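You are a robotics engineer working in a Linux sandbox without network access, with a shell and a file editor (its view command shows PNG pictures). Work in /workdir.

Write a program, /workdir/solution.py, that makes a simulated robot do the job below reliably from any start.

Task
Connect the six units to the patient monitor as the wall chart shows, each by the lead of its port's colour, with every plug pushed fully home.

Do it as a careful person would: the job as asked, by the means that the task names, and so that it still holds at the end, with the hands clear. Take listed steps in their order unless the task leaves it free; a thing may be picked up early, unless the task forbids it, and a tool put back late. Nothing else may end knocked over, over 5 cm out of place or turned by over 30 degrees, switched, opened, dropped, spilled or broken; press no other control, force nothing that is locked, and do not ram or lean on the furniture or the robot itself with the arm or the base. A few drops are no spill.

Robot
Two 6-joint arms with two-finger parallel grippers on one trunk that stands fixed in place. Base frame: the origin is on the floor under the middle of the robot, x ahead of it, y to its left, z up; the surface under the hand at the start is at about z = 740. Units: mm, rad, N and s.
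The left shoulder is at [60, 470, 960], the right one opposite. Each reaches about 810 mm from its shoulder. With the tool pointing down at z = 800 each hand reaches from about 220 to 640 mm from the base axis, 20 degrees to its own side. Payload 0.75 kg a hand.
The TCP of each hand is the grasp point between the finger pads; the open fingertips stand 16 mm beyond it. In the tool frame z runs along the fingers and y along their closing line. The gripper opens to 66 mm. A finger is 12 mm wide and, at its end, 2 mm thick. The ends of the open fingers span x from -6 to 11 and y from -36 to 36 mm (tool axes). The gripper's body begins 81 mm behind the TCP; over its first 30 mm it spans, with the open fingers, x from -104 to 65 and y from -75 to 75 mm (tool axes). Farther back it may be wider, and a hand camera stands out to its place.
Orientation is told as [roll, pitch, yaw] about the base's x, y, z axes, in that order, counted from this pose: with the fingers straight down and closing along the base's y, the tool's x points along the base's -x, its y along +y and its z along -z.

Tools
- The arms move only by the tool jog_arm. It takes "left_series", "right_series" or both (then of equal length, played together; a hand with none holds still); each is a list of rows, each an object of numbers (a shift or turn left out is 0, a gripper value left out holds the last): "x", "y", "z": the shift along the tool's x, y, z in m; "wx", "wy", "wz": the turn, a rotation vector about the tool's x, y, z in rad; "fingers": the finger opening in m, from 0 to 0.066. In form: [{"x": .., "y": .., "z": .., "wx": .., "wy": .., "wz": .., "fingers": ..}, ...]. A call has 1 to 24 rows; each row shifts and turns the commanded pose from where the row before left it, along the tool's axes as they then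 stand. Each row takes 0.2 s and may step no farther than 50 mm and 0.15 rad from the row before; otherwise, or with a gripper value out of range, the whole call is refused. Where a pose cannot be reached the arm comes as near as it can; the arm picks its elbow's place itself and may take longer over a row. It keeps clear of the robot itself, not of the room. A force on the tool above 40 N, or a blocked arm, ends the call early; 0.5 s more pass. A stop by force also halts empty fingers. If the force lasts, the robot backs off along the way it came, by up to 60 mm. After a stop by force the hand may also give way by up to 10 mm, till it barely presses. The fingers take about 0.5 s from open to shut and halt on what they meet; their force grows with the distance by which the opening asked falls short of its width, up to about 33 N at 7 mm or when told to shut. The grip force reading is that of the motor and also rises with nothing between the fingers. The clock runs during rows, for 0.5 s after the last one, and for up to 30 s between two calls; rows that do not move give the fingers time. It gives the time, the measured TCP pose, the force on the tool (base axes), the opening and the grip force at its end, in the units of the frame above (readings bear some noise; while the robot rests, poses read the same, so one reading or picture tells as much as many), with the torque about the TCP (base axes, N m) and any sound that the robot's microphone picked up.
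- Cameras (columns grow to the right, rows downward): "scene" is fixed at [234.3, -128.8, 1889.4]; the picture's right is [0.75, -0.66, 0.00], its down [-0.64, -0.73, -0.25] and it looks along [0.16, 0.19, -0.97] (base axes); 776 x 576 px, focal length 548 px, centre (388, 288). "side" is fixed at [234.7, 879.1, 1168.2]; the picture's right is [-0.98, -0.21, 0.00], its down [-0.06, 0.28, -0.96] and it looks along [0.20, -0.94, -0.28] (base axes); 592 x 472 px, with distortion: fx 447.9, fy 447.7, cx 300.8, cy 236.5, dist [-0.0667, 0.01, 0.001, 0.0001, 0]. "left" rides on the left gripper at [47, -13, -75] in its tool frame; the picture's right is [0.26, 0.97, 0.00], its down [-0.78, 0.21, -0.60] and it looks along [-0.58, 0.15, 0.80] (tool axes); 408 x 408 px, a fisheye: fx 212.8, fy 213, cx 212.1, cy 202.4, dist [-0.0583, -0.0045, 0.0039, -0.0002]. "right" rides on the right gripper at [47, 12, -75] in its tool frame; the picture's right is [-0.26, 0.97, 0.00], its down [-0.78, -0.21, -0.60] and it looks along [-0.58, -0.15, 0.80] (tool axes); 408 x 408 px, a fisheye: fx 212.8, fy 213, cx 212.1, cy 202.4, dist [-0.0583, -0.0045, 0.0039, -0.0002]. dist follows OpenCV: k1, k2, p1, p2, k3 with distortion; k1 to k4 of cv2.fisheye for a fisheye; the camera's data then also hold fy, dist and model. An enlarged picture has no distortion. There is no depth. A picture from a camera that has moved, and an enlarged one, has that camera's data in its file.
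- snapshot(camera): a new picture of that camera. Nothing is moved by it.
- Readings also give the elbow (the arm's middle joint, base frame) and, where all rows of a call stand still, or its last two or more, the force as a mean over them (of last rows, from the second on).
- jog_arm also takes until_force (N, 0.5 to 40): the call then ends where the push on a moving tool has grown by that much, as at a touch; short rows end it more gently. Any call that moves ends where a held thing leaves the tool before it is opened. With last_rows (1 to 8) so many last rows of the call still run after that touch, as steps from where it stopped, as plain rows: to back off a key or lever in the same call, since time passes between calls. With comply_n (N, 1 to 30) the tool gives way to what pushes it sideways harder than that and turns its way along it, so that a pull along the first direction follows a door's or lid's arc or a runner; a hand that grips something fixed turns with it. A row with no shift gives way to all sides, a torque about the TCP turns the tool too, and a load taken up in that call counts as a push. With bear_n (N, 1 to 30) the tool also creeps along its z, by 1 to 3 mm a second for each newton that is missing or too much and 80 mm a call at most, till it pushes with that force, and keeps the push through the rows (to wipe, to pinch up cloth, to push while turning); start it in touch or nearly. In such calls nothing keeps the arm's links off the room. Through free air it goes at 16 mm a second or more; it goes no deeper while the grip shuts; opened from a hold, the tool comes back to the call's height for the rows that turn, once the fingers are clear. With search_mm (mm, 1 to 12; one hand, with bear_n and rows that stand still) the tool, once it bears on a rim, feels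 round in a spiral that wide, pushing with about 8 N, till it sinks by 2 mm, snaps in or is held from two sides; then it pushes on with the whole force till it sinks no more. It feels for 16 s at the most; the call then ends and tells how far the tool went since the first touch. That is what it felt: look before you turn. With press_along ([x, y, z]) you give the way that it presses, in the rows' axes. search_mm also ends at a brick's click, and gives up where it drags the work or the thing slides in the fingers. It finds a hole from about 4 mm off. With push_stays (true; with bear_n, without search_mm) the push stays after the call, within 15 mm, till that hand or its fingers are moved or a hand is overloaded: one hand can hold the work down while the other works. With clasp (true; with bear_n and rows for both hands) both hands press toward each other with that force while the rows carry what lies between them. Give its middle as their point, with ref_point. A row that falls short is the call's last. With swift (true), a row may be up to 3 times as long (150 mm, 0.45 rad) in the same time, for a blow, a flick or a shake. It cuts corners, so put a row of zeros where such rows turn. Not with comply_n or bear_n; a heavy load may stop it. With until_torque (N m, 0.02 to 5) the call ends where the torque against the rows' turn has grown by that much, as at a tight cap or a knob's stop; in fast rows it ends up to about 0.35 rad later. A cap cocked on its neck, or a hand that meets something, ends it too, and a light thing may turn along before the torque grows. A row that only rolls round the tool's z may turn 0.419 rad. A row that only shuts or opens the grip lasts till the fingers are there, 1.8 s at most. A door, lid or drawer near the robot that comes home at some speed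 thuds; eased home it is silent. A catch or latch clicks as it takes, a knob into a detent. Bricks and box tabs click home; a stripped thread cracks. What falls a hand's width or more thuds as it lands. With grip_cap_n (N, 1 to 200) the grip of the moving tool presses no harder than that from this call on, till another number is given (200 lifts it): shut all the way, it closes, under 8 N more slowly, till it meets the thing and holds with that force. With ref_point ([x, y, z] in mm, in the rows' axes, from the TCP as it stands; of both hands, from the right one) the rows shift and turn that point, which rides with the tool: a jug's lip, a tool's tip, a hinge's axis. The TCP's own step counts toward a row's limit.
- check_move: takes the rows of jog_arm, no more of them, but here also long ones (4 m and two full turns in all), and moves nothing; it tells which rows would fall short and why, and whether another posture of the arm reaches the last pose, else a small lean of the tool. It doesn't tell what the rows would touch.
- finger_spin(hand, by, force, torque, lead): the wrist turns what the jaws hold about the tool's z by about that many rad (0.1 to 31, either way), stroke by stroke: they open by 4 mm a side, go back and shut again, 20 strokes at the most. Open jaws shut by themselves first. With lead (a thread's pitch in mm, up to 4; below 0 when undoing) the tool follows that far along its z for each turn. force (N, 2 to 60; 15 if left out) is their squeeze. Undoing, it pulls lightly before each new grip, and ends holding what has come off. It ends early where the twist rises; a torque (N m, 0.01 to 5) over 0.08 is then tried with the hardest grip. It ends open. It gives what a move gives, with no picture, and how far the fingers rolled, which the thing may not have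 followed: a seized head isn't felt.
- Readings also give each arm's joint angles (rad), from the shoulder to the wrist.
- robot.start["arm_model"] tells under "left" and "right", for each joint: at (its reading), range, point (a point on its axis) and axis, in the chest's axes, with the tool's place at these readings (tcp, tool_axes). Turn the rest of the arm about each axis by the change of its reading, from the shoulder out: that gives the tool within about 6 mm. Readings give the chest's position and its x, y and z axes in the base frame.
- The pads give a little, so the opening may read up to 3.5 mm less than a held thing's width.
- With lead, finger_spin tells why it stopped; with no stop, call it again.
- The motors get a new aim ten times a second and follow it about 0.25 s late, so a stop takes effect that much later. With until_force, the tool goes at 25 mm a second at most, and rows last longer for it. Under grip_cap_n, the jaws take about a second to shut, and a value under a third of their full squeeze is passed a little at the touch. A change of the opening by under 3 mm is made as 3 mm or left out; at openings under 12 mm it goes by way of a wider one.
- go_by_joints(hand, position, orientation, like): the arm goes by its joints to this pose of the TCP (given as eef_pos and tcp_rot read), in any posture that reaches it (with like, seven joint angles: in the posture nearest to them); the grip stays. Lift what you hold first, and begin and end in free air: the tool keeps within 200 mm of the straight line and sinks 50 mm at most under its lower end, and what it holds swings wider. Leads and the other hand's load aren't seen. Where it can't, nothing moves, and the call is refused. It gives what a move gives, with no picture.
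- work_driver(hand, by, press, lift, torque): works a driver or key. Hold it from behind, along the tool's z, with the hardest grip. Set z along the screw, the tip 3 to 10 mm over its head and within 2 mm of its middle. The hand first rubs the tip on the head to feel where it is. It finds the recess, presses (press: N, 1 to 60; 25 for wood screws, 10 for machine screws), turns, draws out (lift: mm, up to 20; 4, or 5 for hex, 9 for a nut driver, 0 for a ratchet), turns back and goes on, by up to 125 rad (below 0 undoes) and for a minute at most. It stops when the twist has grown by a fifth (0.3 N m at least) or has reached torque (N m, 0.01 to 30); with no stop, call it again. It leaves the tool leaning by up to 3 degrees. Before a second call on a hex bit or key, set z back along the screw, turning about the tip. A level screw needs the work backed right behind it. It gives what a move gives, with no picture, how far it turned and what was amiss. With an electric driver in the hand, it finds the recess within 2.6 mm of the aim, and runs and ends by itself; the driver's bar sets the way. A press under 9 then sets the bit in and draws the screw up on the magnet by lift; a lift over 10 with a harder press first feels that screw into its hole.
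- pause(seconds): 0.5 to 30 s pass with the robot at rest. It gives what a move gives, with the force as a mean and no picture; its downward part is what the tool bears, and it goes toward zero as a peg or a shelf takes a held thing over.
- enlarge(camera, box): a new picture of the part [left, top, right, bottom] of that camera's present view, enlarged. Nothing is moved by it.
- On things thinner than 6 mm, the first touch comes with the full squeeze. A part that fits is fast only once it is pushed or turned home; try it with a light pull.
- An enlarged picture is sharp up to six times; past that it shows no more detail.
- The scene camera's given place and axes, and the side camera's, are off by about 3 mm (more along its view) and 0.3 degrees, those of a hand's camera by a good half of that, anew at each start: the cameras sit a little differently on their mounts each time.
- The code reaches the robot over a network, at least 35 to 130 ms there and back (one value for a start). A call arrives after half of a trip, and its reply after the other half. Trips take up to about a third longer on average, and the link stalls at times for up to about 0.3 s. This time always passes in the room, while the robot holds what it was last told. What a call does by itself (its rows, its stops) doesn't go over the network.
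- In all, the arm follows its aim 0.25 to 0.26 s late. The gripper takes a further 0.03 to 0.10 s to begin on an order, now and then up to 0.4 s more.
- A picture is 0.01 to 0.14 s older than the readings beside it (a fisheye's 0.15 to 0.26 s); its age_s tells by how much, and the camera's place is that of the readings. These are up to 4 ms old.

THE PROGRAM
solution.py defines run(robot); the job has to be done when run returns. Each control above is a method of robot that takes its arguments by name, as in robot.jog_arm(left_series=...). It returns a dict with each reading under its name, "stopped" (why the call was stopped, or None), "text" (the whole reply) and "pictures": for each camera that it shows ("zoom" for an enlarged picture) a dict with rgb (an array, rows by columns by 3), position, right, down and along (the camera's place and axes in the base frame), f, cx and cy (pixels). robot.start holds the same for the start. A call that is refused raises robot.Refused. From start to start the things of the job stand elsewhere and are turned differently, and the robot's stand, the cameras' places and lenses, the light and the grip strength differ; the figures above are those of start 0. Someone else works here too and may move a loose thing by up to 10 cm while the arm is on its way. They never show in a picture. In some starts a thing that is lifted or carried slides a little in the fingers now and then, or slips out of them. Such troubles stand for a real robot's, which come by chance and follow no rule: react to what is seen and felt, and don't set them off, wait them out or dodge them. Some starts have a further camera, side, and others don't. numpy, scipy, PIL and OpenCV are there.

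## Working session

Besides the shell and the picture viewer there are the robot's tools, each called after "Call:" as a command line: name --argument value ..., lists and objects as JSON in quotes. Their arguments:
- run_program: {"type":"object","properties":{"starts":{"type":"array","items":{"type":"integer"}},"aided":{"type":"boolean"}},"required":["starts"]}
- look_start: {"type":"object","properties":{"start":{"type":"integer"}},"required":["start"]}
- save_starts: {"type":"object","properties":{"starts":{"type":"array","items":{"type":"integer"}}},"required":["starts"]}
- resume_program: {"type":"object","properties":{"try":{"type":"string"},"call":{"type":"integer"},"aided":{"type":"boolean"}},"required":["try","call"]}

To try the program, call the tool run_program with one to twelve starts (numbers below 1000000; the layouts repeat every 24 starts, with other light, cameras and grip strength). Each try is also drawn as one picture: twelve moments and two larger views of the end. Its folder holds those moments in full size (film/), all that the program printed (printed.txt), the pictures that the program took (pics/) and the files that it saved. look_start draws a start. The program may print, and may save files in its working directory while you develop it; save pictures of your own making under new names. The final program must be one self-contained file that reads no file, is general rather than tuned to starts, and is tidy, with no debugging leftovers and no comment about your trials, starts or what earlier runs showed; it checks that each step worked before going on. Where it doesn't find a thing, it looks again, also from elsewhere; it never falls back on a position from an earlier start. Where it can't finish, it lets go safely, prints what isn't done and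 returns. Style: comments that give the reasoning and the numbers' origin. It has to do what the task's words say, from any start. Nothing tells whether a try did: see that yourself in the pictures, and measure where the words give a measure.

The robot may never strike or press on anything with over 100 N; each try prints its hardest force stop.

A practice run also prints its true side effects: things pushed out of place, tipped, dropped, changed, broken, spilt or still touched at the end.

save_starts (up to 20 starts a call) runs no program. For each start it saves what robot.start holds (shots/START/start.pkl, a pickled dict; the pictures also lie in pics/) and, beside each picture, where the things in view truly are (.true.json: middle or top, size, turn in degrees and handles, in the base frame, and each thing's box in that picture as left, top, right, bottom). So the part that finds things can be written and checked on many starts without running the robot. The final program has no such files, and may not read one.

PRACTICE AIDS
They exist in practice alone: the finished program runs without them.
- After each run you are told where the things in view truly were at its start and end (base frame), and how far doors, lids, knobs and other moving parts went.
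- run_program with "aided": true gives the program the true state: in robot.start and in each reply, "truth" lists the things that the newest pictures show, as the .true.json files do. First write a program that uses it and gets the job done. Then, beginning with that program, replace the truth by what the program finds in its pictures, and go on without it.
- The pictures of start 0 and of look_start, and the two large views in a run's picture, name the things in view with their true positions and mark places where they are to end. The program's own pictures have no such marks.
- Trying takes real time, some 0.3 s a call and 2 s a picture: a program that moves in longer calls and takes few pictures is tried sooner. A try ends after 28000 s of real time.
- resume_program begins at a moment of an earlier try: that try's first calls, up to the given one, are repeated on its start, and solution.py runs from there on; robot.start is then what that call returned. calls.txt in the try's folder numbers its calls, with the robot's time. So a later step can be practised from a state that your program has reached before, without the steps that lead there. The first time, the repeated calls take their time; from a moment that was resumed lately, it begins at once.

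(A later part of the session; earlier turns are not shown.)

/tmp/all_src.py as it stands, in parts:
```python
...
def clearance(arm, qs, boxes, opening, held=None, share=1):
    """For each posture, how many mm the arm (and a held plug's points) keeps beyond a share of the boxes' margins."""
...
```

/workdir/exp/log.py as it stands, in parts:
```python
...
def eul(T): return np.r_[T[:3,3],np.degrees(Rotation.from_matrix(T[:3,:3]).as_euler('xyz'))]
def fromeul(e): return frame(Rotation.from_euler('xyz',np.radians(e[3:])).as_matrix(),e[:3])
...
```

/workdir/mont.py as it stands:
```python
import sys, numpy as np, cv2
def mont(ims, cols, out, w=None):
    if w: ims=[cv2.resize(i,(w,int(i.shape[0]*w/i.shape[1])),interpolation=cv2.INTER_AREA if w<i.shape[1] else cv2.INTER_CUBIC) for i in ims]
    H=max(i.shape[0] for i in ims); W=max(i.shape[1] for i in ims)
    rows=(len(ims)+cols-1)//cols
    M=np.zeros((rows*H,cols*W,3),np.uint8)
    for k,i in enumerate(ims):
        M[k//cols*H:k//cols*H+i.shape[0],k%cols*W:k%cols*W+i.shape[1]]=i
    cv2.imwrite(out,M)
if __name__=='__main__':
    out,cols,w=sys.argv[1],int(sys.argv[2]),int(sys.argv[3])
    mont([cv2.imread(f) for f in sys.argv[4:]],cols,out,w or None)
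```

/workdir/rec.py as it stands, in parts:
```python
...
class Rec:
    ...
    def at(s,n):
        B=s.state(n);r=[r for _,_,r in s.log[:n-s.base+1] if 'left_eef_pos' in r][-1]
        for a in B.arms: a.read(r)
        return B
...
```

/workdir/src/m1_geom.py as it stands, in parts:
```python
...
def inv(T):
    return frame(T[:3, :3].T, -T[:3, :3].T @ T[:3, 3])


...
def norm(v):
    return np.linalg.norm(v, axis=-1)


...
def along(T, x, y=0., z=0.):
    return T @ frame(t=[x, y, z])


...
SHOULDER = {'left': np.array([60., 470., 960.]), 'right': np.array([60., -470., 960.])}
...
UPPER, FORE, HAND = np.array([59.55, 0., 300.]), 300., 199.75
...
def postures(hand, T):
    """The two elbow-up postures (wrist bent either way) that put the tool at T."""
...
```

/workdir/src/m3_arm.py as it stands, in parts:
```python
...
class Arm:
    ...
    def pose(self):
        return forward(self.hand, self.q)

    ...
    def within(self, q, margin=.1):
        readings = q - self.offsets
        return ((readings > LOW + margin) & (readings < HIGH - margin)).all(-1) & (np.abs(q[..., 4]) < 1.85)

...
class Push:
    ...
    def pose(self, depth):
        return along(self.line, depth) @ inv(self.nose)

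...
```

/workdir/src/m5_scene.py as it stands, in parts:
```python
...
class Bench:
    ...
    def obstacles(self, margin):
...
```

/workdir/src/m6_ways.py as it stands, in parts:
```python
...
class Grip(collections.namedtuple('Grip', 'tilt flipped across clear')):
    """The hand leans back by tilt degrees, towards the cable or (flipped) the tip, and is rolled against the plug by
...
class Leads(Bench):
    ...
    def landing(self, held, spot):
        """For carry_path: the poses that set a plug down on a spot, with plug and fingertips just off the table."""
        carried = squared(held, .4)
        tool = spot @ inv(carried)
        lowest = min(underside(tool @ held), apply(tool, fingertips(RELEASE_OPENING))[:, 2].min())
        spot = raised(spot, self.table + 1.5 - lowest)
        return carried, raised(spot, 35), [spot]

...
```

```bash
cd /workdir; awk '$1>=48' runs/032_start5/notes.txt | grep -v '  gap \|saved' | cut -c1-170 | sed 's/  */ /g' | head -230
```

```text
48 red 96 [-54.08 387.38 0.39 0.01 0.01 16. ]
54 push 2 11 [-2.3 -2.8 0.5 -0.2 -0. -0.3] [-20. 9. 3.] 1.00 18.1
55 push 2 14 [ 1.4 -0.7 1.7 -0.5 -0.5 0.1] [-12. 1. 2.] 1.00 17.9
56 push 2 14 [ 4.9 -1.8 3.8 -0.6 -0.7 -0. ] [-19. 8. 4.] 1.00 17.8
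57 push 2 14 [ 7.1 -2.4 3.2 -0.6 -0.7 -0.3] [-22. 8. 4.] 1.00 17.9
58 push 2 14 [ 8.8 -2.9 2.9 -0.5 -0.5 0.1] [-23. 10. 4.] 1.00 18.1
59 push 2 14 [11.2 -3.6 3.6 -0.5 -0.6 0. ] [-23. 10. 4.] 1.00 17.8
60 push 2 14 [13.1 -3.9 3.6 -0.5 -0.6 -0.1] [-20. 8. 4.] 1.00 17.8
61 push 2 14 [13.5 -4.4 1.9 -0.4 -0.4 -0.1] [-25. 10. 4.] 1.00 18.1
62 push 2 17 [15.9 -4.3 3.9 -0.5 -0.7 -0.2] [-21. 5. 3.] 1.00 17.5
63 push 2 17 [17. -4.9 4.3 -0.5 -0.8 -0.3] [-23. 7. 4.] 1.00 17.6
64 push 2 20 [23.2 -1.7 7.1 -0.6 -0.9 0.1] [-21. 9. 3.] 0.86 17.8
65 push 2 20 [25.1 -5.4 4.9 -1. -0.8 -0.1] [-29. 10. 4.] 0.87 17.6
65 backed monitor [25.1 -5.4 4.9]
69 port monitor 275 1.00 [ 4.23 -7.5 0.28 0.11 0.07 -1.51]
74 push 2 11 [-1. -2. -0.1 0. 0. -0.3] [-20. 7. 4.] 1.00 17.6
75 push 2 14 [ 4.2 0.5 1.6 0.3 -0.1 -0.4] [-16. 4. 2.] 1.00 18.2
76 push 2 14 [ 8.8 1.7 0.4 -0. 0.2 -0. ] [-21. 10. 4.] 1.00 17.8
77 push 2 14 [ 8.9 0.7 -2.8 -0.4 0.7 0.5] [-27. 11. 4.] 1.00 18.1
78 push 2 17 [ 9. 0.5 -2.9 -0.4 0.7 0.6] [-31. 12. 5.] 1.00 17.9
78 backed monitor [ 9. 0.5 -2.9]
82 port monitor 291 1.00 [ 0.99 5.39 0.28 -0.04 0.02 -0.54]
87 push 2 11 [-1.9 -1.5 0.2 -0.4 0.1 -0.1] [-20. 11. 4.] 1.00 17.8
88 push 2 14 [ 0.6 -0.4 1.3 -0.6 0. 0.2] [-21. 10. 4.] 1.00 17.6
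89 push 2 14 [ 0.9 -1.2 -0.8 -0.8 0.2 0.3] [-27. 14. 4.] 1.00 17.8
89 backed monitor [ 0.9 -1.2 -0.8]
91 slack red 39
97 push 8 3 [ 4.8 -1. -0. -0.1 0.2 -0.1] [-9. -1. 5.] 1.00 29.8
98 push 8 3 [13.5 -1.2 1.1 -0. -0.1 -0.3] [-9. 2. 4.] 1.00 29.8
99 push 8 3 [21.7 -0.8 -0.2 0. -0.1 -0.3] [-10. 2. 3.] 1.00 29.8
100 push 8 3 [29.8 -1.3 0.5 -0. -0.1 -0.3] [-11. 1. 3.] 1.00 29.8
101 push 8 3 [31.9 -2.8 -6.5 0.3 1.1 -1.2] [-18. 2. 4.] 1.00 29.8
102 push 2.5 7 [32. -2.6 -6.6 0.4 1.1 -1.1] [-12. 1. 2.] 1.00 29.8
102 backed red [31.99 -2.64 -6.58] slack 8
104 slack blue 23
109 push 8 3 [ 6.1 -0.2 -1. -0. 0.2 -0. ] [-9. 2. 4.] 1.00 29.8
110 push 8 3 [14.5 -0.4 0.2 -0. 0.2 -0.2] [-9. 2. 4.] 1.00 29.8
111 push 8 3 [17.5 -2.7 -5.4 0.3 1. -0.8] [-16. 3. 4.] 1.00 29.8
112 push 2.5 7 [17.5 -3.2 -5.1 0.7 1. -0.8] [-14. -0. 4.] 1.00 29.8
112 backed blue [17.48 -3.21 -5.1 ] slack 6
114 slack yellow 13
119 push 8 3 [ 5.2 -0.5 -0.8 0.1 0.1 -0.2] [-11. 3. 4.] 1.00 29.8
120 push 8 3 [ 8.9 -2.8 -4.5 -0.4 0.9 -0. ] [-16. 3. 5.] 1.00 29.8
121 push 8 3 [ 8.9 -5.9 -8.2 -0.6 1.5 -0.3] [-20. 4. 4.] 1.00 29.8
122 push 2.5 7 [ 9. -7.8 -6.9 -0.8 1. -0.5] [-11. -2. -0.] 1.00 29.7
122 backed yellow [ 9.02 -7.84 -6.94] slack 5
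124 slack black 43
132 push 8 3 [ 0.5 1.4 -1.1 -0.1 0.4 0.4] [-8. -5. 3.] 1.00 30.0
133 push 8 3 [ 5.4 1.6 -1.2 0. 0.4 0.4] [-9. -5. 5.] 1.00 30.0
134 push 8 3 [10.7 1. -1. -0. 0.4 0.4] [-8. -5. 3.] 1.00 30.0
135 push 8 3 [15.9 1.7 -0.7 0.1 0.4 0.4] [-8. -5. 5.] 1.00 30.0
136 push 8 3 [21. 1.8 -1.3 0. 0.4 0.5] [-8. -5. 4.] 1.00 30.0
137 push 8 3 [26.2 1.6 -0.8 0.1 0.5 0.5] [-9. -5. 5.] 1.00 30.0
138 push 8 3 [31. 1. -1.5 0.1 0.5 0.4] [-8. -5. 3.] 1.00 30.0
139 push 8 3 [36.4 1.4 -1.4 0.2 0.5 0.4] [-9. -4. 4.] 1.00 30.0
140 push 8 3 [40.9 1.5 -1.5 0.2 0.5 0.4] [-9. -5. 5.] 1.00 30.0
141 push 8 3 [45.5 1.3 -1.6 0. 0.4 0.6] [-8. -5. 5.] 1.00 30.0
142 push 8 3 [47.9 2.8 -2.1 -0. 0.3 1. ] [-12. -5. 4.] 1.00 30.0
143 push 2.5 7 [47.9 3. -2.7 0.1 0.6 1. ] [-11. -1. -1.] 1.00 30.0
143 backed black [47.92 2.96 -2.65] slack -2
145 slack green 9
150 push 8 3 [ 3.6 0.1 -0.6 0.2 0.1 0.2] [-7. -5. 5.] 1.00 30.0
151 push 8 3 [10.7 -0.1 -0.3 0.3 0.1 0.1] [-9. -4. 5.] 1.00 30.0
152 push 8 3 [11.6 5.2 -3.3 0.7 0.6 0.6] [-12. -4. 4.] 1.00 30.0
153 push 2.5 7 [12.1 5.3 -2.9 0.7 0.5 0.7] [-11. -0. 2.] 1.00 30.0
153 backed green [12.11 5.33 -2.89] slack -2
155 slack orange -2
158 fit green 135 0.92 [332, -460, 747, -3, 1, -110]
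158 fit green 133 0.94 [289, -444, 746, -2, 1, -110]
159 fit black 116 0.89 [328, -329, 748, -3, 2, -67]
159 fit black 113 0.93 [285, -346, 748, -1, 1, -67]
162 fit yellow 93 0.92 [300, 102, 745, 0, -11, 66]
162 fit yellow 87 0.88 [342, 83, 746, 1, -2, 66]
163 fit orange 108 0.77 [440, 0, 748, 0, 0, -89]
163 fit orange 131 0.93 [394, -1, 748, -1, -1, -89]
167 fit red 102 1.00 [402, 327, 746, 0, 0, 50]
167 fit red 143 1.00 [367, 356, 747, -1, 1, 50]
168 fit blue 92 0.95 [504, 369, 746, 0, 0, 65]
168 fit blue 78 0.99 [462, 388, 747, 0, 1, 65]
170 harm {'yel>ora': 0.5, 'red>yel': 0.7, 'red>blu': 2.0, 'gre>bla': 2.0, 'gre>ora': 2.0, 'bla>ora': 0.1}
170 ORDER ('orange', 'yellow', 'blue', 'red', 'black', 'green')
173 fit orange 131 1.00 [395, -1, 746, -2, 0, -88]
173 fit orange 128 0.98 [440, 1, 747, -2, -1, -89]
173 ROUND orange monitor [440. 1. 747. -2. -1. -89.] left [20. 0. 0. 2.] [-0.8 0.9 1. -0.33 1.01 0.89] [393. -82. 747. 0. 0. -42.]
175 standoff 101 0.99 [ 1.4 0.6 -0.4 2.5 0.1 0.8] [441. -1. 747. 0. -1. -88.]
177 near 96 0.99 [ 0. -0.4 0.3 -0.4 -0.2 -0. ] [440.6 -0.9 746.8 -0.2 -1.1 -88.1]
178 grip off [ 0.5 0. 0.6 -0.3 0.3 -0. ]
179 shut 16.8 of 18.0
180 TROUBLE no free way for the orange plug
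183 in hand 105 0.93 [-0.7 0.7 0.4 0.1 0.9 -0.2] 16.8
190 fit orange 142 0.98 [417, -61, 746, -2, 1, -48]
190 fit orange 142 0.96 [369, -76, 745, -1, 1, -64]
190 ROUND orange monitor [417. -61. 746. -2. 1. -48.] right [20. 0. 0. 2.] [ 0.96 0.92 0.97 -0.32 1.38 1.89] [ 380. -145. 747. 0. 0. -42.]
193 standoff 101 0.99 [-1.1 -1.2 1.7 1.8 -0.9 -0.2] [415. -61. 748. 0. 0. -49.]
195 near 98 0.99 [ 0.3 -0.3 -0.3 -0.2 -1.1 0.3] [415.3 -61.4 747.6 0.2 -0.8 -48.3]
196 grip off [-0.5 -0.6 -0.7 -0.3 0.3 -0. ]
197 shut 16.8 of 18.0
200 in hand 111 0.99 [-0.2 -0.9 0.3 0.2 0.9 -0.8] 16.8
207 fit orange 99 0.97 [410, -91, 747, 0, 1, -5]
207 fit orange 146 1.00 [383, -134, 747, -1, 3, -45]
207 WAY orange monitor [410. -91. 747. -0. 1. -5.] right [45 0 0 1] [ 1.08 0.64 1.69 -1.08 0.81 1.95] 
209 standoff 96 0.99 [-0.1 -1.4 0.6 0.8 -2.5 0.4] [410. -92. 747. 0. -1. -5.]
211 near 83 1.00 [-0.9 -0. 0.8 -0.4 1.4 -0.4] [409. -91.9 747.8 0.1 -0.2 -4.9]
213 grip off [ 0.9 0.4 0.4 0.1 0.2 -0.4]
214 shut 16.8 of 18.0
217 in hand 109 0.98 [ 0.2 -1. 0.4 0.4 0. -0. ] 16.8
218 port monitor 144 1.00 [ 1.3 -2.48 0.79 -0.07 0.01 0.63]
224 skew 0.0
225 push 4 2 [ 4.2 -0.7 0.2 0.1 -0. 0. ] [-4. -9. 3.] 1.00 16.8
226 push 4 2 [ 9.7 -0.5 0.2 -0. -0. 0.1] [-4. -8. 3.] 1.00 16.8
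227 push 4 2 [12.3 -0.6 0.1 0.2 -0. -0.3] [ -8. -13. 5.] 1.00 16.8
228 push 4 2 [14. -0.1 0.3 0.1 -0. -0.2] [ -8. -12. 4.] 1.00 16.8
229 push 4 2 [14.9 -0.1 -0. 0.1 0.1 -0.2] [ -8. -12. 5.] 1.00 16.8
230 push 1.5 7 [18.1 -0.4 0.2 0.1 0.1 -0. ] [-10. -8. 4.] 1.00 16.8
231 push 4 7 [19.6 -0.2 0.1 0.4 0.1 -0.3] [-15. -15. 5.] 1.00 16.8
232 push 4 7 [20.1 -0.2 0. 0.4 0.1 -0.5] [-17. -17. 7.] 1.00 16.8
233 push 1.5 12 [20.2 0.1 0.1 0.3 0.1 -0.6] [-17. -7. 4.] 1.00 16.8
234 push 1.5 17 [24.2 -0.2 0.2 0.4 0. -0.3] [-17. -12. 3.] 0.87 16.8
235 push 2 17 [28. 0.2 0.2 0.3 0. -0.1] [-19. -10. 2.] 0.87 16.8
236 push 2 17 [30.5 -0. 0.3 0.3 0. -0.1] [-22. -15. 4.] 0.86 16.8 heard: snap
237 push 1.5 17 [30.7 0. 0.1 -0. 0. -0. ] [-25. -17. 6.] 0.87 16.8
237 HOME orange monitor [30.7 0. 0.1]
242 port orange 96 1.00 [-1.36 -1.23 1.42 0.02 0. -0. ]
245 fit orange 101 1.00 [447, -126, 751, 27, 13, -49]
245 WAY orange orange [ 447. -126. 751. 27. 13. -49.] right [45 0 0 1] [ 0.97 0.65 1.6 -0.89 0.89 2.64] 
247 standoff 130 1.00 [-1.2 -1. 2.6 1.4 0.9 0.8] [ 445. -127. 753. 28. 14. -48.]
249 near 79 0.99 [-0. -0.1 0.5 -0.3 0.1 -0.2] [ 444.6 -127.4 753.7 28.1 14.1 -47.8]
250 grip off [ 0.5 -0.3 0.3 -0. -0.1 -0.1]
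251 shut 16.8 of 18.0
254 in hand 109 0.98 [-0.6 -1. 0.7 0.6 0.1 -0.2] 16.8
255 port orange 96 1.00 [-0.73 0.15 0.26 0.01 0.01 0.1 ]
261 skew -0.8
262 push 4 2 [ 4. -1.7 0.2 -0.3 -0.1 -0.1] [-4. -6. 2.] 1.00 16.8
263 push 4 2 [10. -2.2 0.2 -0.3 -0. -0.1] [-4. -6. 3.] 1.00 16.8
264 push 4 2 [12.9 -1.4 -0.4 -0.3 -0. 0. ] [ -7. -10. 4.] 1.00 16.8
265 push 4 2 [14.4 -0.2 -0.2 -0.2 0.1 0. ] [-10. -9. 6.] 1.00 16.8
266 push 1.5 7 [18.4 -2.5 -0.2 -0.3 -0. -0.2] [-8. -6. 3.] 1.00 16.8
267 push 4 7 [21.3 -2.2 -0.4 -0.3 -0. -0.1] [-15. -11. 6.] 1.00 16.8
268 push 4 7 [21.7 -2.2 -0.5 -0.4 -0. -0.1] [-16. -13. 9.] 1.00 16.8
269 push 1.5 12 [22.5 -1.9 -0.4 -0.4 0.1 -0. ] [-19. -9. 6.] 1.00 16.8
270 push 1.5 17 [23.3 -1.8 -0.3 -0.6 0.1 0. ] [-24. -12. 5.] 1.00 16.8
271 push 1.5 20 [25.7 -1.8 -0.4 -0.5 0.4 -0. ] [-23. -10. 4.] 0.90 16.8
272 push 2 20 [31.3 -2. -0. -0.3 0.1 0. ] [-19. -7. 2.] 0.90 16.8
273 push 2 20 [33.1 -1.7 -0.3 -0.6 0.1 0.1] [-27. -15. 4.] 0.90 16.8 heard: snap
274 push 1.5 20 [33.2 -1.7 -0.4 -0.7 0.2 0.1] [-29. -16. 8.] 0.90 16.8
274 HOME orange orange [33.2 -1.7 -0.4]
280 fit yellow 83 0.94 [337, 89, 745, -1, -1, 68]
280 fit yellow 48 0.98 [300, 102, 745, 1, -1, 67]
280 TROUBLE the right camera finds no place to look from
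284 fit yellow 67 0.99 [300, 101, 745, 1, -1, 67]
284 fit yellow 117 0.98 [337, 88, 744, 0, -2, 68]
284 ROUND yellow monitor [337. 88. 744. 0. -2. 68.] left [20. 0. 0. 2.] [-1.06 0.75 1.29 0.3 1.35 -2.35] [368. 113. 747. 0. 0. 49.]
287 standoff 101 0.99 [-1.4 1.9 2.8 0. 0.4 0.1] [335. 88. 746. 0. -1. 68.]
289 near 98 0.99 [-0. -0. 0.5 -0.2 0.1 0.1] [334.6 87.4 747.1 0.3 -0.3 68.3]
290 grip off [-1.1 0.1 -0.4 0.1 -0. 0.3]
291 shut 16.8 of 18.0
294 in hand 103 0.91 [-0.1 0.8 0.1 -0.3 0.1 -0.4] 16.8
301 fit yellow 84 0.95 [305, 138, 745, 1, -2, 66]
301 fit yellow 117 0.98 [368, 111, 744, 1, -2, 55]
301 WAY yellow monitor [368. 111. 744. 1. -2. 55.] left [45 0 0 1] [-1.13 0.9 1.19 0.68 1.56 -2.29] 
303 standoff 93 0.97 [ 1. 0.6 2.1 -1.1 -0.2 -0.6] [368. 112. 746. -0. -2. 55.]
305 near 82 1.00 [-1.4 -0.5 1.6 0.6 1.7 0.5] [368. 110.8 747.7 0.1 -0.1 55.4]
307 grip off [ 0.5 -0.5 -1. -0.2 -0. 0.1]
308 shut 16.8 of 18.0
311 in hand 108 0.97 [ 0. 0.7 0.2 -0. -0. 0.2] 16.8
312 port monitor 157 1.00 [-0.3 1.46 -0.62 0.02 0.11 0.22]
318 skew 0.0
319 push 4 2 [ 2.7 0.5 0.5 0.1 -0.1 -0.3] [-7. 5. 2.] 1.00 16.8
320 push 4 2 [ 8.3 0.2 0.7 0.1 0. -0.2] [-7. 5. 2.] 1.00 16.8
321 push 4 2 [12.1 0.1 0.2 -0.2 0. -0. ] [-11. 7. 6.] 1.00 16.8
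322 push 4 2 [15.7 0.1 -0. -0. 0.1 -0. ] [-11. 7. 5.] 1.00 16.8
323 push 4 2 [18.6 0.2 0. -0.1 0.1 0.1] [-14. 7. 6.] 1.00 16.8
324 push 4 2 [19.9 0.1 -0.3 -0.4 0.2 0.3] [-18. 10. 9.] 1.00 16.8
325 push 1.5 7 [20.5 -0.2 -0.7 -0.1 0.5 0.2] [-17. 7. 8.] 1.00 16.8
326 push 1.5 12 [21.7 0.1 -0.3 0.1 0.5 -0.2] [-21. 6. 6.] 1.00 16.8
327 push 1.5 17 [24.3 0.3 -0.3 0.2 0.3 -0.5] [-23. 5. 3.] 1.00 16.8
328 push 2 17 [28. -0.1 -0.2 0.1 0.1 -0.4] [-22. 6. 3.] 1.00 16.8
329 push 2 17 [30.7 -0.2 -0.4 0.1 0.2 -0.3] [-27. 8. 6.] 1.00 16.8 heard: snap
330 push 1.5 17 [30.9 -0.2 -0.4 -0.1 0.4 -0. ] [-30. 10. 8.] 1.00 16.8
330 HOME yellow monitor [30.9 -0.2 -0.4]
335 port yellow 96 1.00 [ 2.34 -4. 0.9 -0.01 0.03 1.72]
338 fit yellow 102 0.99 [330, 197, 742, -13, 4, 88]
338 WAY yellow yellow [330. 197. 742. -13. 4. 88.] left [25 0 0 1] [-0.99 0.47 1.85 0.45 1.06 -2.85] 
340 standoff 97 1.00 [-3.7 -0. 7.8 -0.6 6.3 0.9] [328. 194. 750. -14. 10. 87.]
342 near 96 1.00 [-0. -0.2 0.6 -0. 0.1 0.2] [328.4 193.6 751.1 -13.7 11. 87.4]
343 grip off [ 0. -0.5 0.9 -0.2 -0. -0.2]
344 shut 16.8 of 18.0
348 in hand 107 0.95 [-0.1 0.8 0.1 -0.4 0.4 0.5] 16.8
349 port yellow 37 1.00 [0.1 0.4 0.19 0.01 0. 0.06]
349 port yellow 37 1.00 [0.1 0.4 0.19 0.01 0. 0.07]
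351 port yellow 86 1.00 [ 0.18 0.25 0.08 -0. 0.04 0.04]
357 skew 0.1
358 push 4 2 [3.1 1.4 0.8 0.1 0.1 0.1] [-8. 4. 2.] 1.00 16.8
359 push 4 2 [ 7.6 0.7 -0.4 0. -0. -0.3] [-9. 4. 1.] 1.00 16.8
360 push 4 2 [11.7 0.7 -0.4 0.1 -0. -0.3] [-9. 4. 1.] 1.00 16.8
361 push 4 2 [15.2 0.1 -0.4 0.1 0.2 -0.1] [-13. 4. 4.] 1.00 16.8
362 push 4 2 [17.6 0.3 -0.8 0.1 0.3 -0.1] [-13. 5. 4.] 1.00 16.8
363 push 4 2 [19.3 0.2 -0.5 0.1 0.3 0. ] [-15. 6. 5.] 1.00 16.8
364 push 4 2 [20.4 0.1 -0.7 0.2 0.5 0.2] [-20. 6. 7.] 1.00 16.8
365 push 1.5 7 [20.7 -0.1 -0.9 -0.1 0.6 0.1] [-14. 1. 3.] 1.00 16.8
366 push 1.5 12 [21.3 0.1 -0.9 -0. 0.6 0.1] [-26. 5. 4.] 1.00 16.8
367 push 1.5 17 [21.8 0. -0.9 -0. 0.6 -0.1] [-29. 5. 3.] 1.00 16.8
368 push 1.5 20 [22.9 0.3 -0.9 -0. 0.5 -0.1] [-29. 5. 1.] 1.00 16.8
369 push 1.5 23 [27.5 0.1 0.9 -0.2 -0.3 -0.3] [-23. 2. -1.] 1.00 16.8
370 push 2 23 [31.9 0.2 0.1 0. -0.4 -0.4] [-28. 4. -2.] 1.00 16.8 heard: snap
371 push 1.5 23 [32.2 0.1 -0.9 -0. 0.3 -0.1] [-36. 7. 2.] 1.00 16.8
371 HOME yellow yellow [32.2 0.1 -0.9]
377 fit blue 144 1.00 [503, 370, 745, 2, 0, 65]
377 fit blue 146 1.00 [461, 390, 745, 1, 0, 65]
377 WAY blue monitor [503. 370. 745. 2. 0. 65.] left [45 0 0 1] [-0.54 0.66 1.65 0.86 1.15 -2.17] 
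379 standoff 96 1.00 [ 0.1 0.9 1.4 -2.1 -1.3 -0.2] [502. 371. 747. -0. -1. 65.]
381 near 83 1.00 [-0.5 -0.2 0.7 0.3 0.5 0.2] [502.4 369.9 747.3 0.1 -0.2 65.2]
383 grip off [ 0.6 -0.3 -0.9 -0.3 0. 0.3]
384 shut 16.8 of 18.0
388 in hand 109 0.98 [ 0.1 0.8 0.1 -0.7 0.2 0.4] 16.8
389 port monitor 237 0.94 [0.63 0.22 0.05 0.04 0.14 0.12]
395 skew 0.0
396 push 4 2 [1.7 0.9 0.1 0. 0. 0. ] [-9. 8. 4.] 1.00 16.8
397 push 4 2 [ 3.8 -0.3 -0. -0.4 0.1 0.1] [-14. 10. 6.] 1.00 16.8
398 push 4 2 [ 3.9 -0.3 -0.1 -0.3 0.2 0.3] [-18. 12. 7.] 1.00 16.8
399 push 1.5 7 [ 4.7 -0.5 -0. -0.3 0.1 0.3] [-16. 7. 4.] 1.00 16.8
400 push 1.5 12 [ 5.5 -0.4 0. 0.1 0.2 -0. ] [-20. 9. 4.] 1.00 16.8
401 push 1.5 17 [ 6.4 -0.1 -0.1 -0.1 0.2 0.1] [-24. 8. 4.] 1.00 16.8
402 push 1.5 20 [ 9.3 -0.3 0.2 -0.2 -0.1 -0.1] [-20. 5. 1.] 0.95 16.8 heard: snap
403 push 1.5 20 [10. -0.1 -0.3 -0.2 -0.1 -0.1] [-30. 11. 5.] 0.95 16.8
403 HOME blue monitor [10. -0.1 -0.3]
408 port blue 96 1.00 [ 2.42 2.6 0.85 0.01 0.03 -1.22]
411 fit blue 115 0.99 [453, 352, 742, -35, -18, 69]
411 WAY blue blue [453. 352. 742. -35. -18. 69.] left [25. 0. 5. 1.] [-0.68 0.45 2.19 -1.7 -0.86 0.01] 
414 standoff 98 0.99 [ 1.9 0.4 2.3 35. 14.1 4.1] [452. 353. 744. 1. -4. 64.]
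```

```bash
cd /workdir && cat > nt.sh <<'E'
#!/bin/bash
# nt.sh RUN from to [extra grep -v pattern]
awk -v a=$2 -v b=${3:-99999} '$1>=a && $1<=b' runs/$1/notes.txt | grep -v "  gap \|saved\|skew\|grip off${4:+\\|$4}" | sed 's/\[ */[/g; s/ *\]/]/g; s/\. / /g; s/\.\]/]/g; s/  */ /g' | cut -c1-170
E
chmod +x nt.sh; ./nt.sh 032_start5 414 999 push; ./nt.sh 032_start5 415 999 | grep -B1 -A1 snap | grep push; echo; ./nt.sh 032_start0 100 999 'push'; echo; ./nt.sh 032_start1 56 | tail -22; ./nt.sh 032_start8 51
```

```text
414 standoff 98 0.99 [1.9 0.4 2.3 35 14.1 4.1] [452 353 744 1 -4 64]
414 WAY blue blue [452 353 744 1 -4 64] left [25 0 0 1] [-0.53 0.48 1.86 0.63 0.96 -2.06] 
417 standoff 100 0.99 [-1.1 0.4 1.8 -0.9 1.3 -0.7] [451 352 746 -0 -3 64]
419 near 96 0.99 [-0.3 -0.1 0.2 0.3 0.7 0] [451.1 352 746.7 0.1 -0.8 63.7]
422 shut 16.8 of 18.0
425 in hand 108 0.96 [-0.9 0.7 1 -0.1 0.7 0.3] 16.8
426 port blue 68 0.92 [-0.01 0.21 0.49 0.01 0.05 0.07]
441 HOME blue blue [10.7 -0.1 -0.7]
447 fit red 88 1.00 [402, 327, 740, 4, 6, 42]
447 fit red 119 1.00 [366, 356, 746, 1, -1, 50]
447 WAY red monitor [402 327 740 4 6 42] left [45 0 0 1] [-0.75 0.4 2.11 0.95 0.89 -2.16] 
449 standoff 98 0.99 [-0.3 2.3 6.1 -4.8 -7.4 0.8] [401 328 746 -0 -1 42]
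451 near 83 1.00 [-0.7 -0.3 1 0.6 1.2 0.4] [400.4 327.5 747.2 0.1 -0 42.5]
454 shut 16.8 of 18.0
457 in hand 102 0.92 [-0 0.8 0.2 -0.4 -0 0.3] 16.8
458 port monitor 159 0.95 [-0.39 -0.19 0.04 0.03 0.09 -0.02]
472 HOME red monitor [10.5 0.2 -0.6]
477 port red 96 1.00 [3.71 6.97 0.85 0.02 0.04 -3.38]
480 fit red 105 0.99 [366, 356, 746, 0, -1, 59]
480 WAY red red [366 356 746 -0 -1 59] left [25 0 0 1] [-0.63 0.28 2.21 0.66 0.8 -2.16] 
482 standoff 100 0.99 [0.3 0.5 0.4 -0.2 0 -0.1] [366 357 746 -0 -1 59]
484 near 96 0.99 [-0 -0 0.4 0.3 0.2 0.1] [366 356.8 746.8 -0.1 -1 58.6]
486 shut 16.8 of 18.0
489 in hand 109 0.96 [-0.6 0.7 0.2 0.1 0.6 -0.1] 16.8
490 port red 83 1.00 [-0.19 0.03 0.5 0.04 0.04 -0.04]
504 HOME red red [9.3 -3.5 -0.2]
511 fit black 69 0.73 [268, -509, 740, 69, 19, -19]
511 fit black 68 0.59 [167, -453, 742, 89, 2, 90]
511 fit black 81 0.63 [172, -560, 756, 12, -20, -85]
512 fit black 83 0.57 [167, -467, 741, 14, -8, 89]
512 fit black 72 0.63 [172, -551, 757, 43, 21, 97]
513 fit black 64 0.47 [172, -467, 760, -57, -8, 88]
513 fit black 69 0.58 [169, -436, 751, 92, 2, 90]
514 fit black 71 0.60 [169, -431, 752, 91, 1, 91]
514 fit black 72 0.55 [166, -451, 741, -63, 19, 94]
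515 fit black 69 0.70 [315, -519, 738, 70, -1, -11]
515 fit black 71 0.54 [172, -558, 760, -34, -21, -85]
515 fit black 63 0.48 [168, -472, 742, 76, 20, 95]
518 fit black 75 0.54 [164, -611, 749, 7, -1, -90]
519 fit black 33 0.38 [246, -508, 739, -73, 1, 169]
519 fit black 57 0.59 [290, -514, 739, 69, 12, -14]
519 fit black 61 0.60 [305, -514, 746, 69, 1, -11]
520 fit black 45 0.71 [320, -521, 746, 65, -19, -4]
520 fit black 56 0.68 [210, -502, 737, 57, 11, -15]
523 fit black 97 0.92 [329, -329, 748, -3, 1, -68]
523 WAY black monitor [329 -329 748 -3 1 -68] right [45 0 0 1] [0.89 0.45 2.09 -0.7 1.18 2.52] 
525 standoff 84 0.87 [-0.7 -1.1 -0.2 2.9 -0.4 0.2] [327 -329 748 0 0 -67]
527 near 68 0.81 [-0.2 0.1 0.3 -0.1 0.1 -0] [327.4 -328.6 747.8 0.3 0.1 -67.4]
530 shut 16.9 of 18.0
534 in hand 96 0.87 [-1.6 -0.9 0.6 -0.5 -0.7 0.9] 16.8
535 port monitor 149 0.78 [0.06 -1.52 0.53 -0 0.02 -0.19]
549 HOME black monitor [9.5 0.6 -0.2]
554 port black 96 1.00 [2.76 -1.91 1.48 0.02 0.03 1.29]
557 fit black 68 0.73 [266, -511, 737, 70, 20, -18]
557 WAY black black [266 -511 737 70 20 -18] right [25 0 -70 1] [-0.19 -0.11 2.64 -0.02 0.53 0.15] 
559 standoff 41 0.55 [-1.9 -10.5 1.6 1.7 -4.3 40] [260 -514 729 74 -19 -9]
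559 TROUBLE the black plug is no longer where it was
439 push 1.5 17 [8.6 -0.1 -0.5 -0.2 0.5 -0.1] [-27 1 2] 1.00 16.8
440 push 1.5 20 [10.5 -0.1 -0.6 -0 0.5 -0.1] [-29 2 0] 1.00 16.8 heard: snap
441 push 1.5 20 [10.7 -0.1 -0.7 -0 0.5 -0.2] [-34 3 4] 1.00 16.8
470 push 1.5 17 [7 -0.2 -0.2 0.1 0 0] [-25 6 4] 1.00 16.8
471 push 1.5 20 [10 0.3 -0.4 0.1 0.1 -0.1] [-23 5 2] 1.00 16.8 heard: snap
472 push 1.5 20 [10.5 0.2 -0.6 0 0.3 0.1] [-36 12 8] 1.00 16.8
502 push 2 17 [7 0.5 -0.5 -0.1 0.5 0.1] [-28 7 3] 1.00 16.8
503 push 1.5 20 [8.7 -0.9 -0.3 -0.2 0.3 -0] [-23 6 0] 1.00 16.8 heard: snap
504 push 1.5 20 [9.3 -3.5 -0.2 -0.3 0.2 -0.1] [-30 6 1] 1.00 16.8
547 push 1.5 20 [5.5 0.5 -0.1 0.3 0.3 -0.5] [-24 -21 3] 0.68 16.8
548 push 1.5 23 [9.4 0.5 -0.1 0.6 0.2 -0.6] [-22 -15 0] 0.59 16.8 heard: snap
549 push 1.5 23 [9.5 0.6 -0.2 0.6 0.2 -0.5] [-25 -19 3] 0.59 16.8

103 backed yellow [15.05 -2.47 -6.6] slack 2
105 slack green 32
118 backed green [30.4 4.56 -2.05] slack 2
120 slack orange 11
128 backed orange [9.55 5.53 -1.88] slack 3
130 slack black 11
139 backed black [8.9 3.97 -3.77] slack 3
144 fit black 118 1.00 [353, -352, 747, -3, -1, -112]
144 fit black 109 0.93 [396, -370, 747, -3, 0, -112]
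147 fit yellow 92 0.91 [346, 110, 744, 0, 0, 99]
147 fit yellow 111 0.79 [392, 118, 744, 2, 0, 99]
148 fit green 100 0.99 [324, -248, 746, 1, -1, -70]
149 fit orange 102 0.73 [481, 26, 748, -2, -2, -105]
149 fit orange 125 0.88 [437, 38, 747, -1, -1, -104]
153 fit red 133 0.92 [411, 339, 747, 2, 1, 84]
153 fit red 101 0.99 [365, 345, 746, 0, 0, 83]
154 fit blue 100 0.99 [456, 344, 746, 0, 1, 69]
154 fit blue 136 0.97 [499, 327, 747, 2, 0, 70]
156 harm {'yel>ora': 1.5, 'red>yel': 3.8, 'red>blu': 2.0, 'blu>yel': 2.2, 'gre>ora': 2.0}
156 ORDER ('orange', 'yellow', 'blue', 'red', 'black', 'green')
159 fit orange 143 0.97 [482, 27, 745, -2, 0, -104]
159 fit orange 148 1.00 [437, 37, 745, -2, 0, -104]
159 ROUND orange monitor [482 27 745 -2 -0 -104] right [30 1 12 2] [0.84 0.9 1.06 0.17 0.66 -0.64] [416 -84 746 0 0 -39]
163 standoff 87 0.91 [0.7 -0.4 0.7 1.7 0.5 0.2] [481 26 746 -0 0 -104]
165 near 75 0.89 [0.1 -0 0.6 0.7 -0.4 -0.1] [481.3 26 746.5 0.4 -0.2 -103.9]
167 shut 17.0 of 19.8
170 in hand 76 0.66 [-0.5 -0.9 2.5 14.4 -0.4 -0.3] 17.0
174 TROUBLE no free way for the right arm
175 TROUBLE no free way for the right arm
176 TROUBLE no free way for the right arm

61 red 96 [-1.01 390.58 0.19 -0.02 -0.01 5.34]
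66 push 2 11 [-2.4 -1 -0.1 -0.6 0.1 0.3] [-19 7 4] 1.00 17.9
67 push 2 14 [1.5 0.1 1.7 -1 0 0.8] [-18 6 3] 1.00 17.7
68 push 2 14 [5.4 -1.1 3.1 -0.9 -0.3 0.6] [-19 7 4] 1.00 17.7
69 push 2 14 [8.3 -1.7 2.5 -1 -0.2 0.4] [-19 7 3] 1.00 17.7
70 push 2 14 [10.3 -2.5 2.1 -1 -0.2 0.2] [-20 8 4] 1.00 17.7
71 push 2 14 [12.9 -3.1 3.4 -1.1 -0.2 0.2] [-19 7 4] 1.00 17.7
72 push 2 14 [15.6 -3.8 2.8 -0.9 -0.4 0.2] [-19 7 3] 1.00 17.7
73 push 2 14 [17.6 -4.3 2.7 -0.8 -0.4 0.1] [-20 7 4] 1.00 17.7
74 push 2 14 [19.6 -4.6 2.8 -0.8 -0.4 -0] [-17 6 4] 1.00 17.7
75 push 2 14 [20 -4.9 1.9 -0.8 -0.3 -0.1] [-20 9 4] 1.00 17.7
76 push 2 17 [23.2 -4.8 4.3 -0.9 -0.7 0] [-17 3 1] 0.96 17.2
77 push 2 17 [26.8 -3 4.1 -1 -0.7 0.3] [-20 6 4] 0.96 17.7
78 push 2 17 [31.7 -3 4 -0.9 -0.9 0.1] [-20 6 2] 0.97 17.2
79 push 2 17 [35 -3.8 4 -0.9 -0.7 -0] [-20 6 3] 0.97 17.2
79 backed monitor [35 -3.8 4]
83 port monitor 90 0.34 [7.51 0 0.03 0.23 0.01 -2.25]
83 port monitor 262 1.00 [6.72 -9.7 0.27 -0 0.05 -2.66]
88 push 2 11 [-2 -1.4 -0 0.2 0.1 -0.1] [-16 4 4] 1.00 17.9
89 push 2 14 [3.7 1.8 0.8 0.1 -0.1 -0.1] [-14 3 1] 1.00 18.4
90 push 2 14 [12.6 6.7 -0.7 0.5 0.2 0.4] [-13 5 -1] 1.00 18.2
91 push 2 14 [20.4 8.1 -1.6 0.9 0.3 0.4] [-16 7 0] 1.00 17.5
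55 push 2 11 [-2.3 -1.2 -0.8 -0.2 0.2 -0] [-16 7 4] 1.00 18.4
56 push 2 14 [-2 -2.4 -0.6 -0.4 0.2 -0.2] [-20 8 3] 1.00 18.4
57 push 2 17 [-2 -2 -1.2 -0.7 0.2 0.2] [-23 7 4] 1.00 18.4
58 push 2 20 [-2 -2.8 -1 -0.7 0.3 0.2] [-26 9 4] 0.88 18.4
58 backed monitor [-2 -2.8 -1]
```

```bash
cd /workdir && export OMP_NUM_THREADS=1 && cat > t20.py <<'E'
from rec import *
R=Rec('032_start0');B=R.at(174);A=B.busy
print(A.hand,A.q,A.readings,A.within(A.q,.03),clearance(A,A.q,B.obstacles(0),66),eul(A.pose))
for n in range(168,178): print(n,R.log[n][0],str(R.log[n][1])[:100])
E
python3 t20.py; python3 surveys.py 032_start5 "[157,510,517,522,556]" 3 520; cat surveys.py
```

```text
right [ 0.63  0.92  1.03  0.52  1.41 -1.97] [ 0.61  0.92  1.02  0.57  1.42 -1.85] True [-10.69] [423.8  -84.19 814.16 177.69  31.18 -40.03]
168 jog_arm {'right_series': [{'x': -0.0061619, 'y': -0.0012132, 'z': -0.0101866, 'wx': 0.0003632, 'wy': -0.0034
169 jog_arm {'right_series': [{'x': 0.014553, 'y': 0.0047183, 'z': 0.0010318, 'wx': -0.0440272, 'wy': 0.0031377,
170 enlarge {'camera': 'right', 'box': [152, 107, 264, 219]}
171 jog_arm {'right_series': [{'x': 0.004499, 'y': 9.48e-05, 'z': 0.0086574, 'wx': -0.0398753, 'wy': 0.0011523, 
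172 go_by_joints {'hand': 'right', 'position': [430.1884426178308, -75.50302612451276, 792.8580464721206], 'orientati
173 jog_arm {'right_series': [{'x': 0.0, 'y': 0.0, 'z': 0.0, 'wx': 0.0, 'wy': 0.0, 'wz': 0.0, 'fingers': 0.028},
174 jog_arm {'right_series': [{'x': -0.0037401, 'y': -0.0014761, 'z': -0.0102985, 'wx': 0.0077769, 'wy': 0.00197
175 go_by_joints {'hand': 'right', 'position': [432.1263697126434, -81.4320202334487, 833.9868575404644], 'orientatio
176 go_by_joints {'hand': 'right', 'position': [432.0959700031267, -81.45336510822187, 834.6911031500268], 'orientati
177 snapshot {'camera': 'right'}
"""surveys.py RUN [calls|all] cols width: the whole hand pictures as plans of the table"""
from rec import *
def plan_of(R,n,w=520):
    v=R.view(n);yc=v.on_level(v.c[None],745)[0,1]
    y,x=np.meshgrid(np.arange(yc+400,yc-400,-1.),np.arange(660,160,-1.));uv=v.project(np.stack([x,y,745+0*x],-1))
    im=(255*np.clip(v.sample(uv,v.rgb)[:,:,::-1]*v.inside(uv)[...,None]/235,0,1)**.8).astype(np.uint8)
    im=cv2.resize(im,(w,w*5//8),interpolation=cv2.INTER_AREA);cv2.putText(im,'%d y=%d'%(n,yc),(4,16),0,.55,(0,255,255),2);return im
if __name__=='__main__':
    R=Rec(sys.argv[1]);have=[i+R.base for i,(n,k,r) in enumerate(R.log) if n=='snapshot' and k['camera'] in SHOULDER]
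    ns=have if sys.argv[2]=='all' else [min(h for h in have if h>=n) for n in eval(sys.argv[2])]
    mont([plan_of(R,n,int(sys.argv[4])) for n in ns],int(sys.argv[3]),'v/a.png')
```

View /workdir/v/a.png

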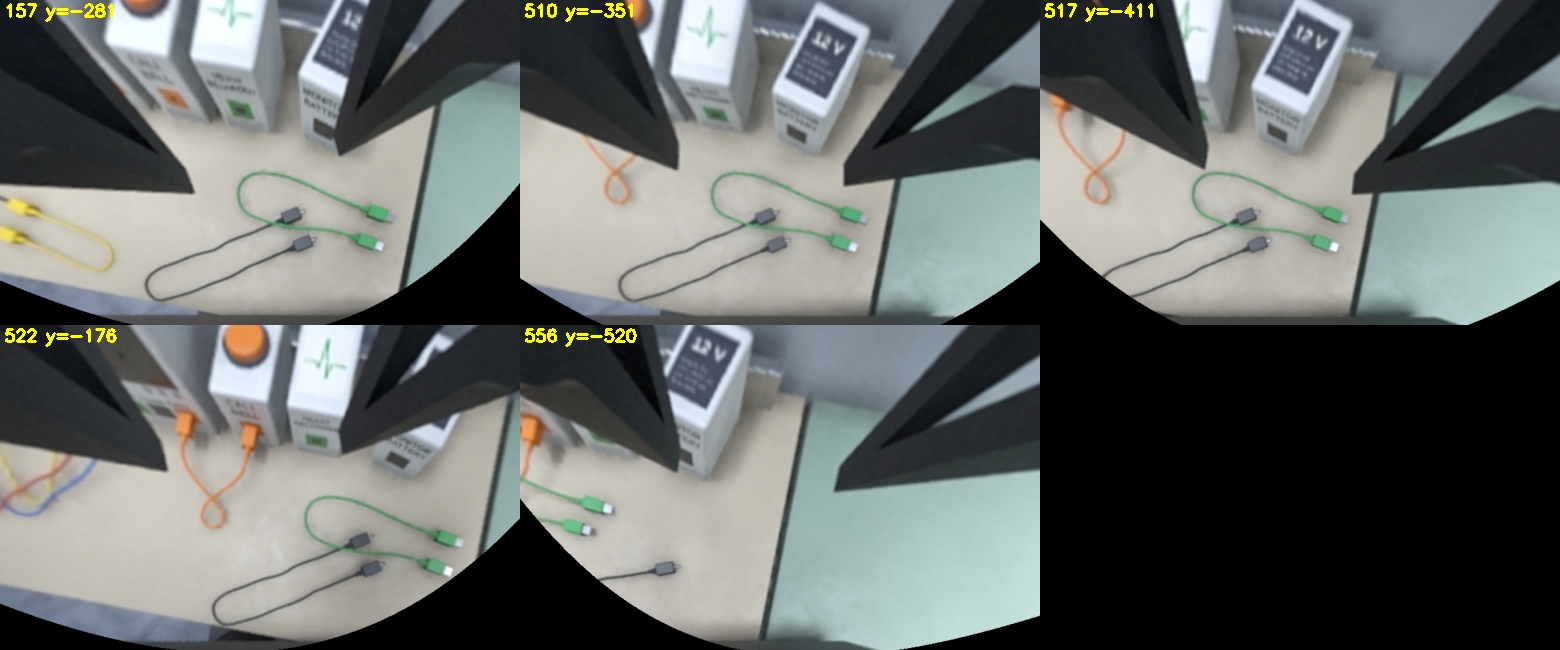

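```bash
cd /workdir && export OMP_NUM_THREADS=1 && cat > t20.py <<'E'
from rec import *
R=Rec('032_start5');B=R.at(180);A=B.arms[0]
plug=fromeul(np.array([440.6,-0.9,746.8,-0.2,-1.1,-88.1]));g=Grip(20,False,0,1.5);held=inv(g.pose(plug,B.table))@plug
spot=fromeul(np.array([393,-82,747,0,0,-42.]))
c,goal,on=B.landing(held,spot)
print(A.q,postures('left',on[-1]@inv(c)),A.postures(on[-1]@inv(c)))
for d in ([0,0,0],[1,0,0],[0,1,0],[0,0,1]):
    T=along(on[-1],*d)@inv(c);w=T[:3,3]-HAND*T[:3,2]-SHOULDER['left'];print(norm(w),norm(UPPER)+FORE)
E
python3 t20.py; ls -la runs/027_start1 runs/030_start1 | head -40; du -sh runs
```

```text
[-0.81  0.91  1.03 -0.3   0.95  0.87] [array([-1.06,  1.11,  0.77,  0.14,  0.93, -0.39]), array([-1.06,  1.11,  0.77, -3.  , -0.93,  2.75])] [array([-1.06,  1.11,  0.77,  0.14,  0.93, -0.39])]
580.8547529261925 605.8532368636958
581.8011569228721 605.8532368636958
580.5329044020298 605.8532368636958
580.83547210677 605.8532368636958
runs/027_start1:
total 21192
drwxr-xr-x  2 agent agent     4096 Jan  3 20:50 .
drwxr-xr-x 54 agent agent     4096 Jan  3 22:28 ..
-rw-r--r--  1 agent agent     1350 Jan  1  1970 calls.txt
-rw-r--r--  1 agent agent  1177367 Jan  1  1970 film.png
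-rw-r--r--  1 agent agent 18316057 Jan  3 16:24 log.pkl
-rw-r--r--  1 agent agent     4240 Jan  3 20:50 notes.txt
-rw-r--r--  1 agent agent      196 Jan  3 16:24 printed.txt
-rw-r--r--  1 agent agent    64343 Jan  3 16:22 solution.py
-rw-r--r--  1 agent agent      183 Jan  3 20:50 state_54.key
-rw-r--r--  1 agent agent  1048670 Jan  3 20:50 state_54.pkl
-rw-r--r--  1 agent agent      183 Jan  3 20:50 state_73.key
-rw-r--r--  1 agent agent  1050856 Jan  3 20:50 state_73.pkl

runs/030_start1:
total 358760
drwxr-xr-x  4 agent agent      4096 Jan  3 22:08 .
drwxr-xr-x 54 agent agent      4096 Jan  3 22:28 ..
-rw-r--r--  1 agent agent     26334 Jan  1  1970 calls.txt
drwxr-xr-x  2 agent agent      4096 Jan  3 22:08 film
-rw-r--r--  1 agent agent   1216898 Jan  1  1970 film.png
-rw-r--r--  1 agent agent 154338928 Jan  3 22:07 log.pkl
-rw-r--r--  1 agent agent     47324 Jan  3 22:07 notes.txt
drwxr-xr-x  2 agent agent     20480 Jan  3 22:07 pics
-rw-r--r--  1 agent agent       368 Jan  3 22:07 printed.txt
-rw-r--r--  1 agent agent     76956 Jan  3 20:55 solution.py
-rw-r--r--  1 agent agent       183 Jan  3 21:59 state_1008.key
-rw-r--r--  1 agent agent   3047165 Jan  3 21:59 state_1008.pkl
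-rw-r--r--  1 agent agent       183 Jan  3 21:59 state_1018.key
-rw-r--r--  1 agent agent   3047167 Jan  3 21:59 state_1018.pkl
-rw-r--r--  1 agent agent       183 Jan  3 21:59 state_1027.key
-rw-r--r--  1 agent agent   3047169 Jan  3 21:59 state_1027.pkl
-rw-r--r--  1 agent agent       183 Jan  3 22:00 state_1036.key
-rw-r--r--  1 agent agent   3047168 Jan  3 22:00 state_1036.pkl
-rw-r--r--  1 agent agent       183 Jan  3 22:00 state_1045.key
-rw-r--r--  1 agent agent   3047167 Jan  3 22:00 state_1045.pkl
-rw-r--r--  1 agent agent       183 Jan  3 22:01 state_1059.key
-rw-r--r--  1 agent agent   3047380 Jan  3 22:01 state_1059.pkl
-rw-r--r--  1 agent agent       183 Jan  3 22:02 state_1077.key
1.4G	runs
```

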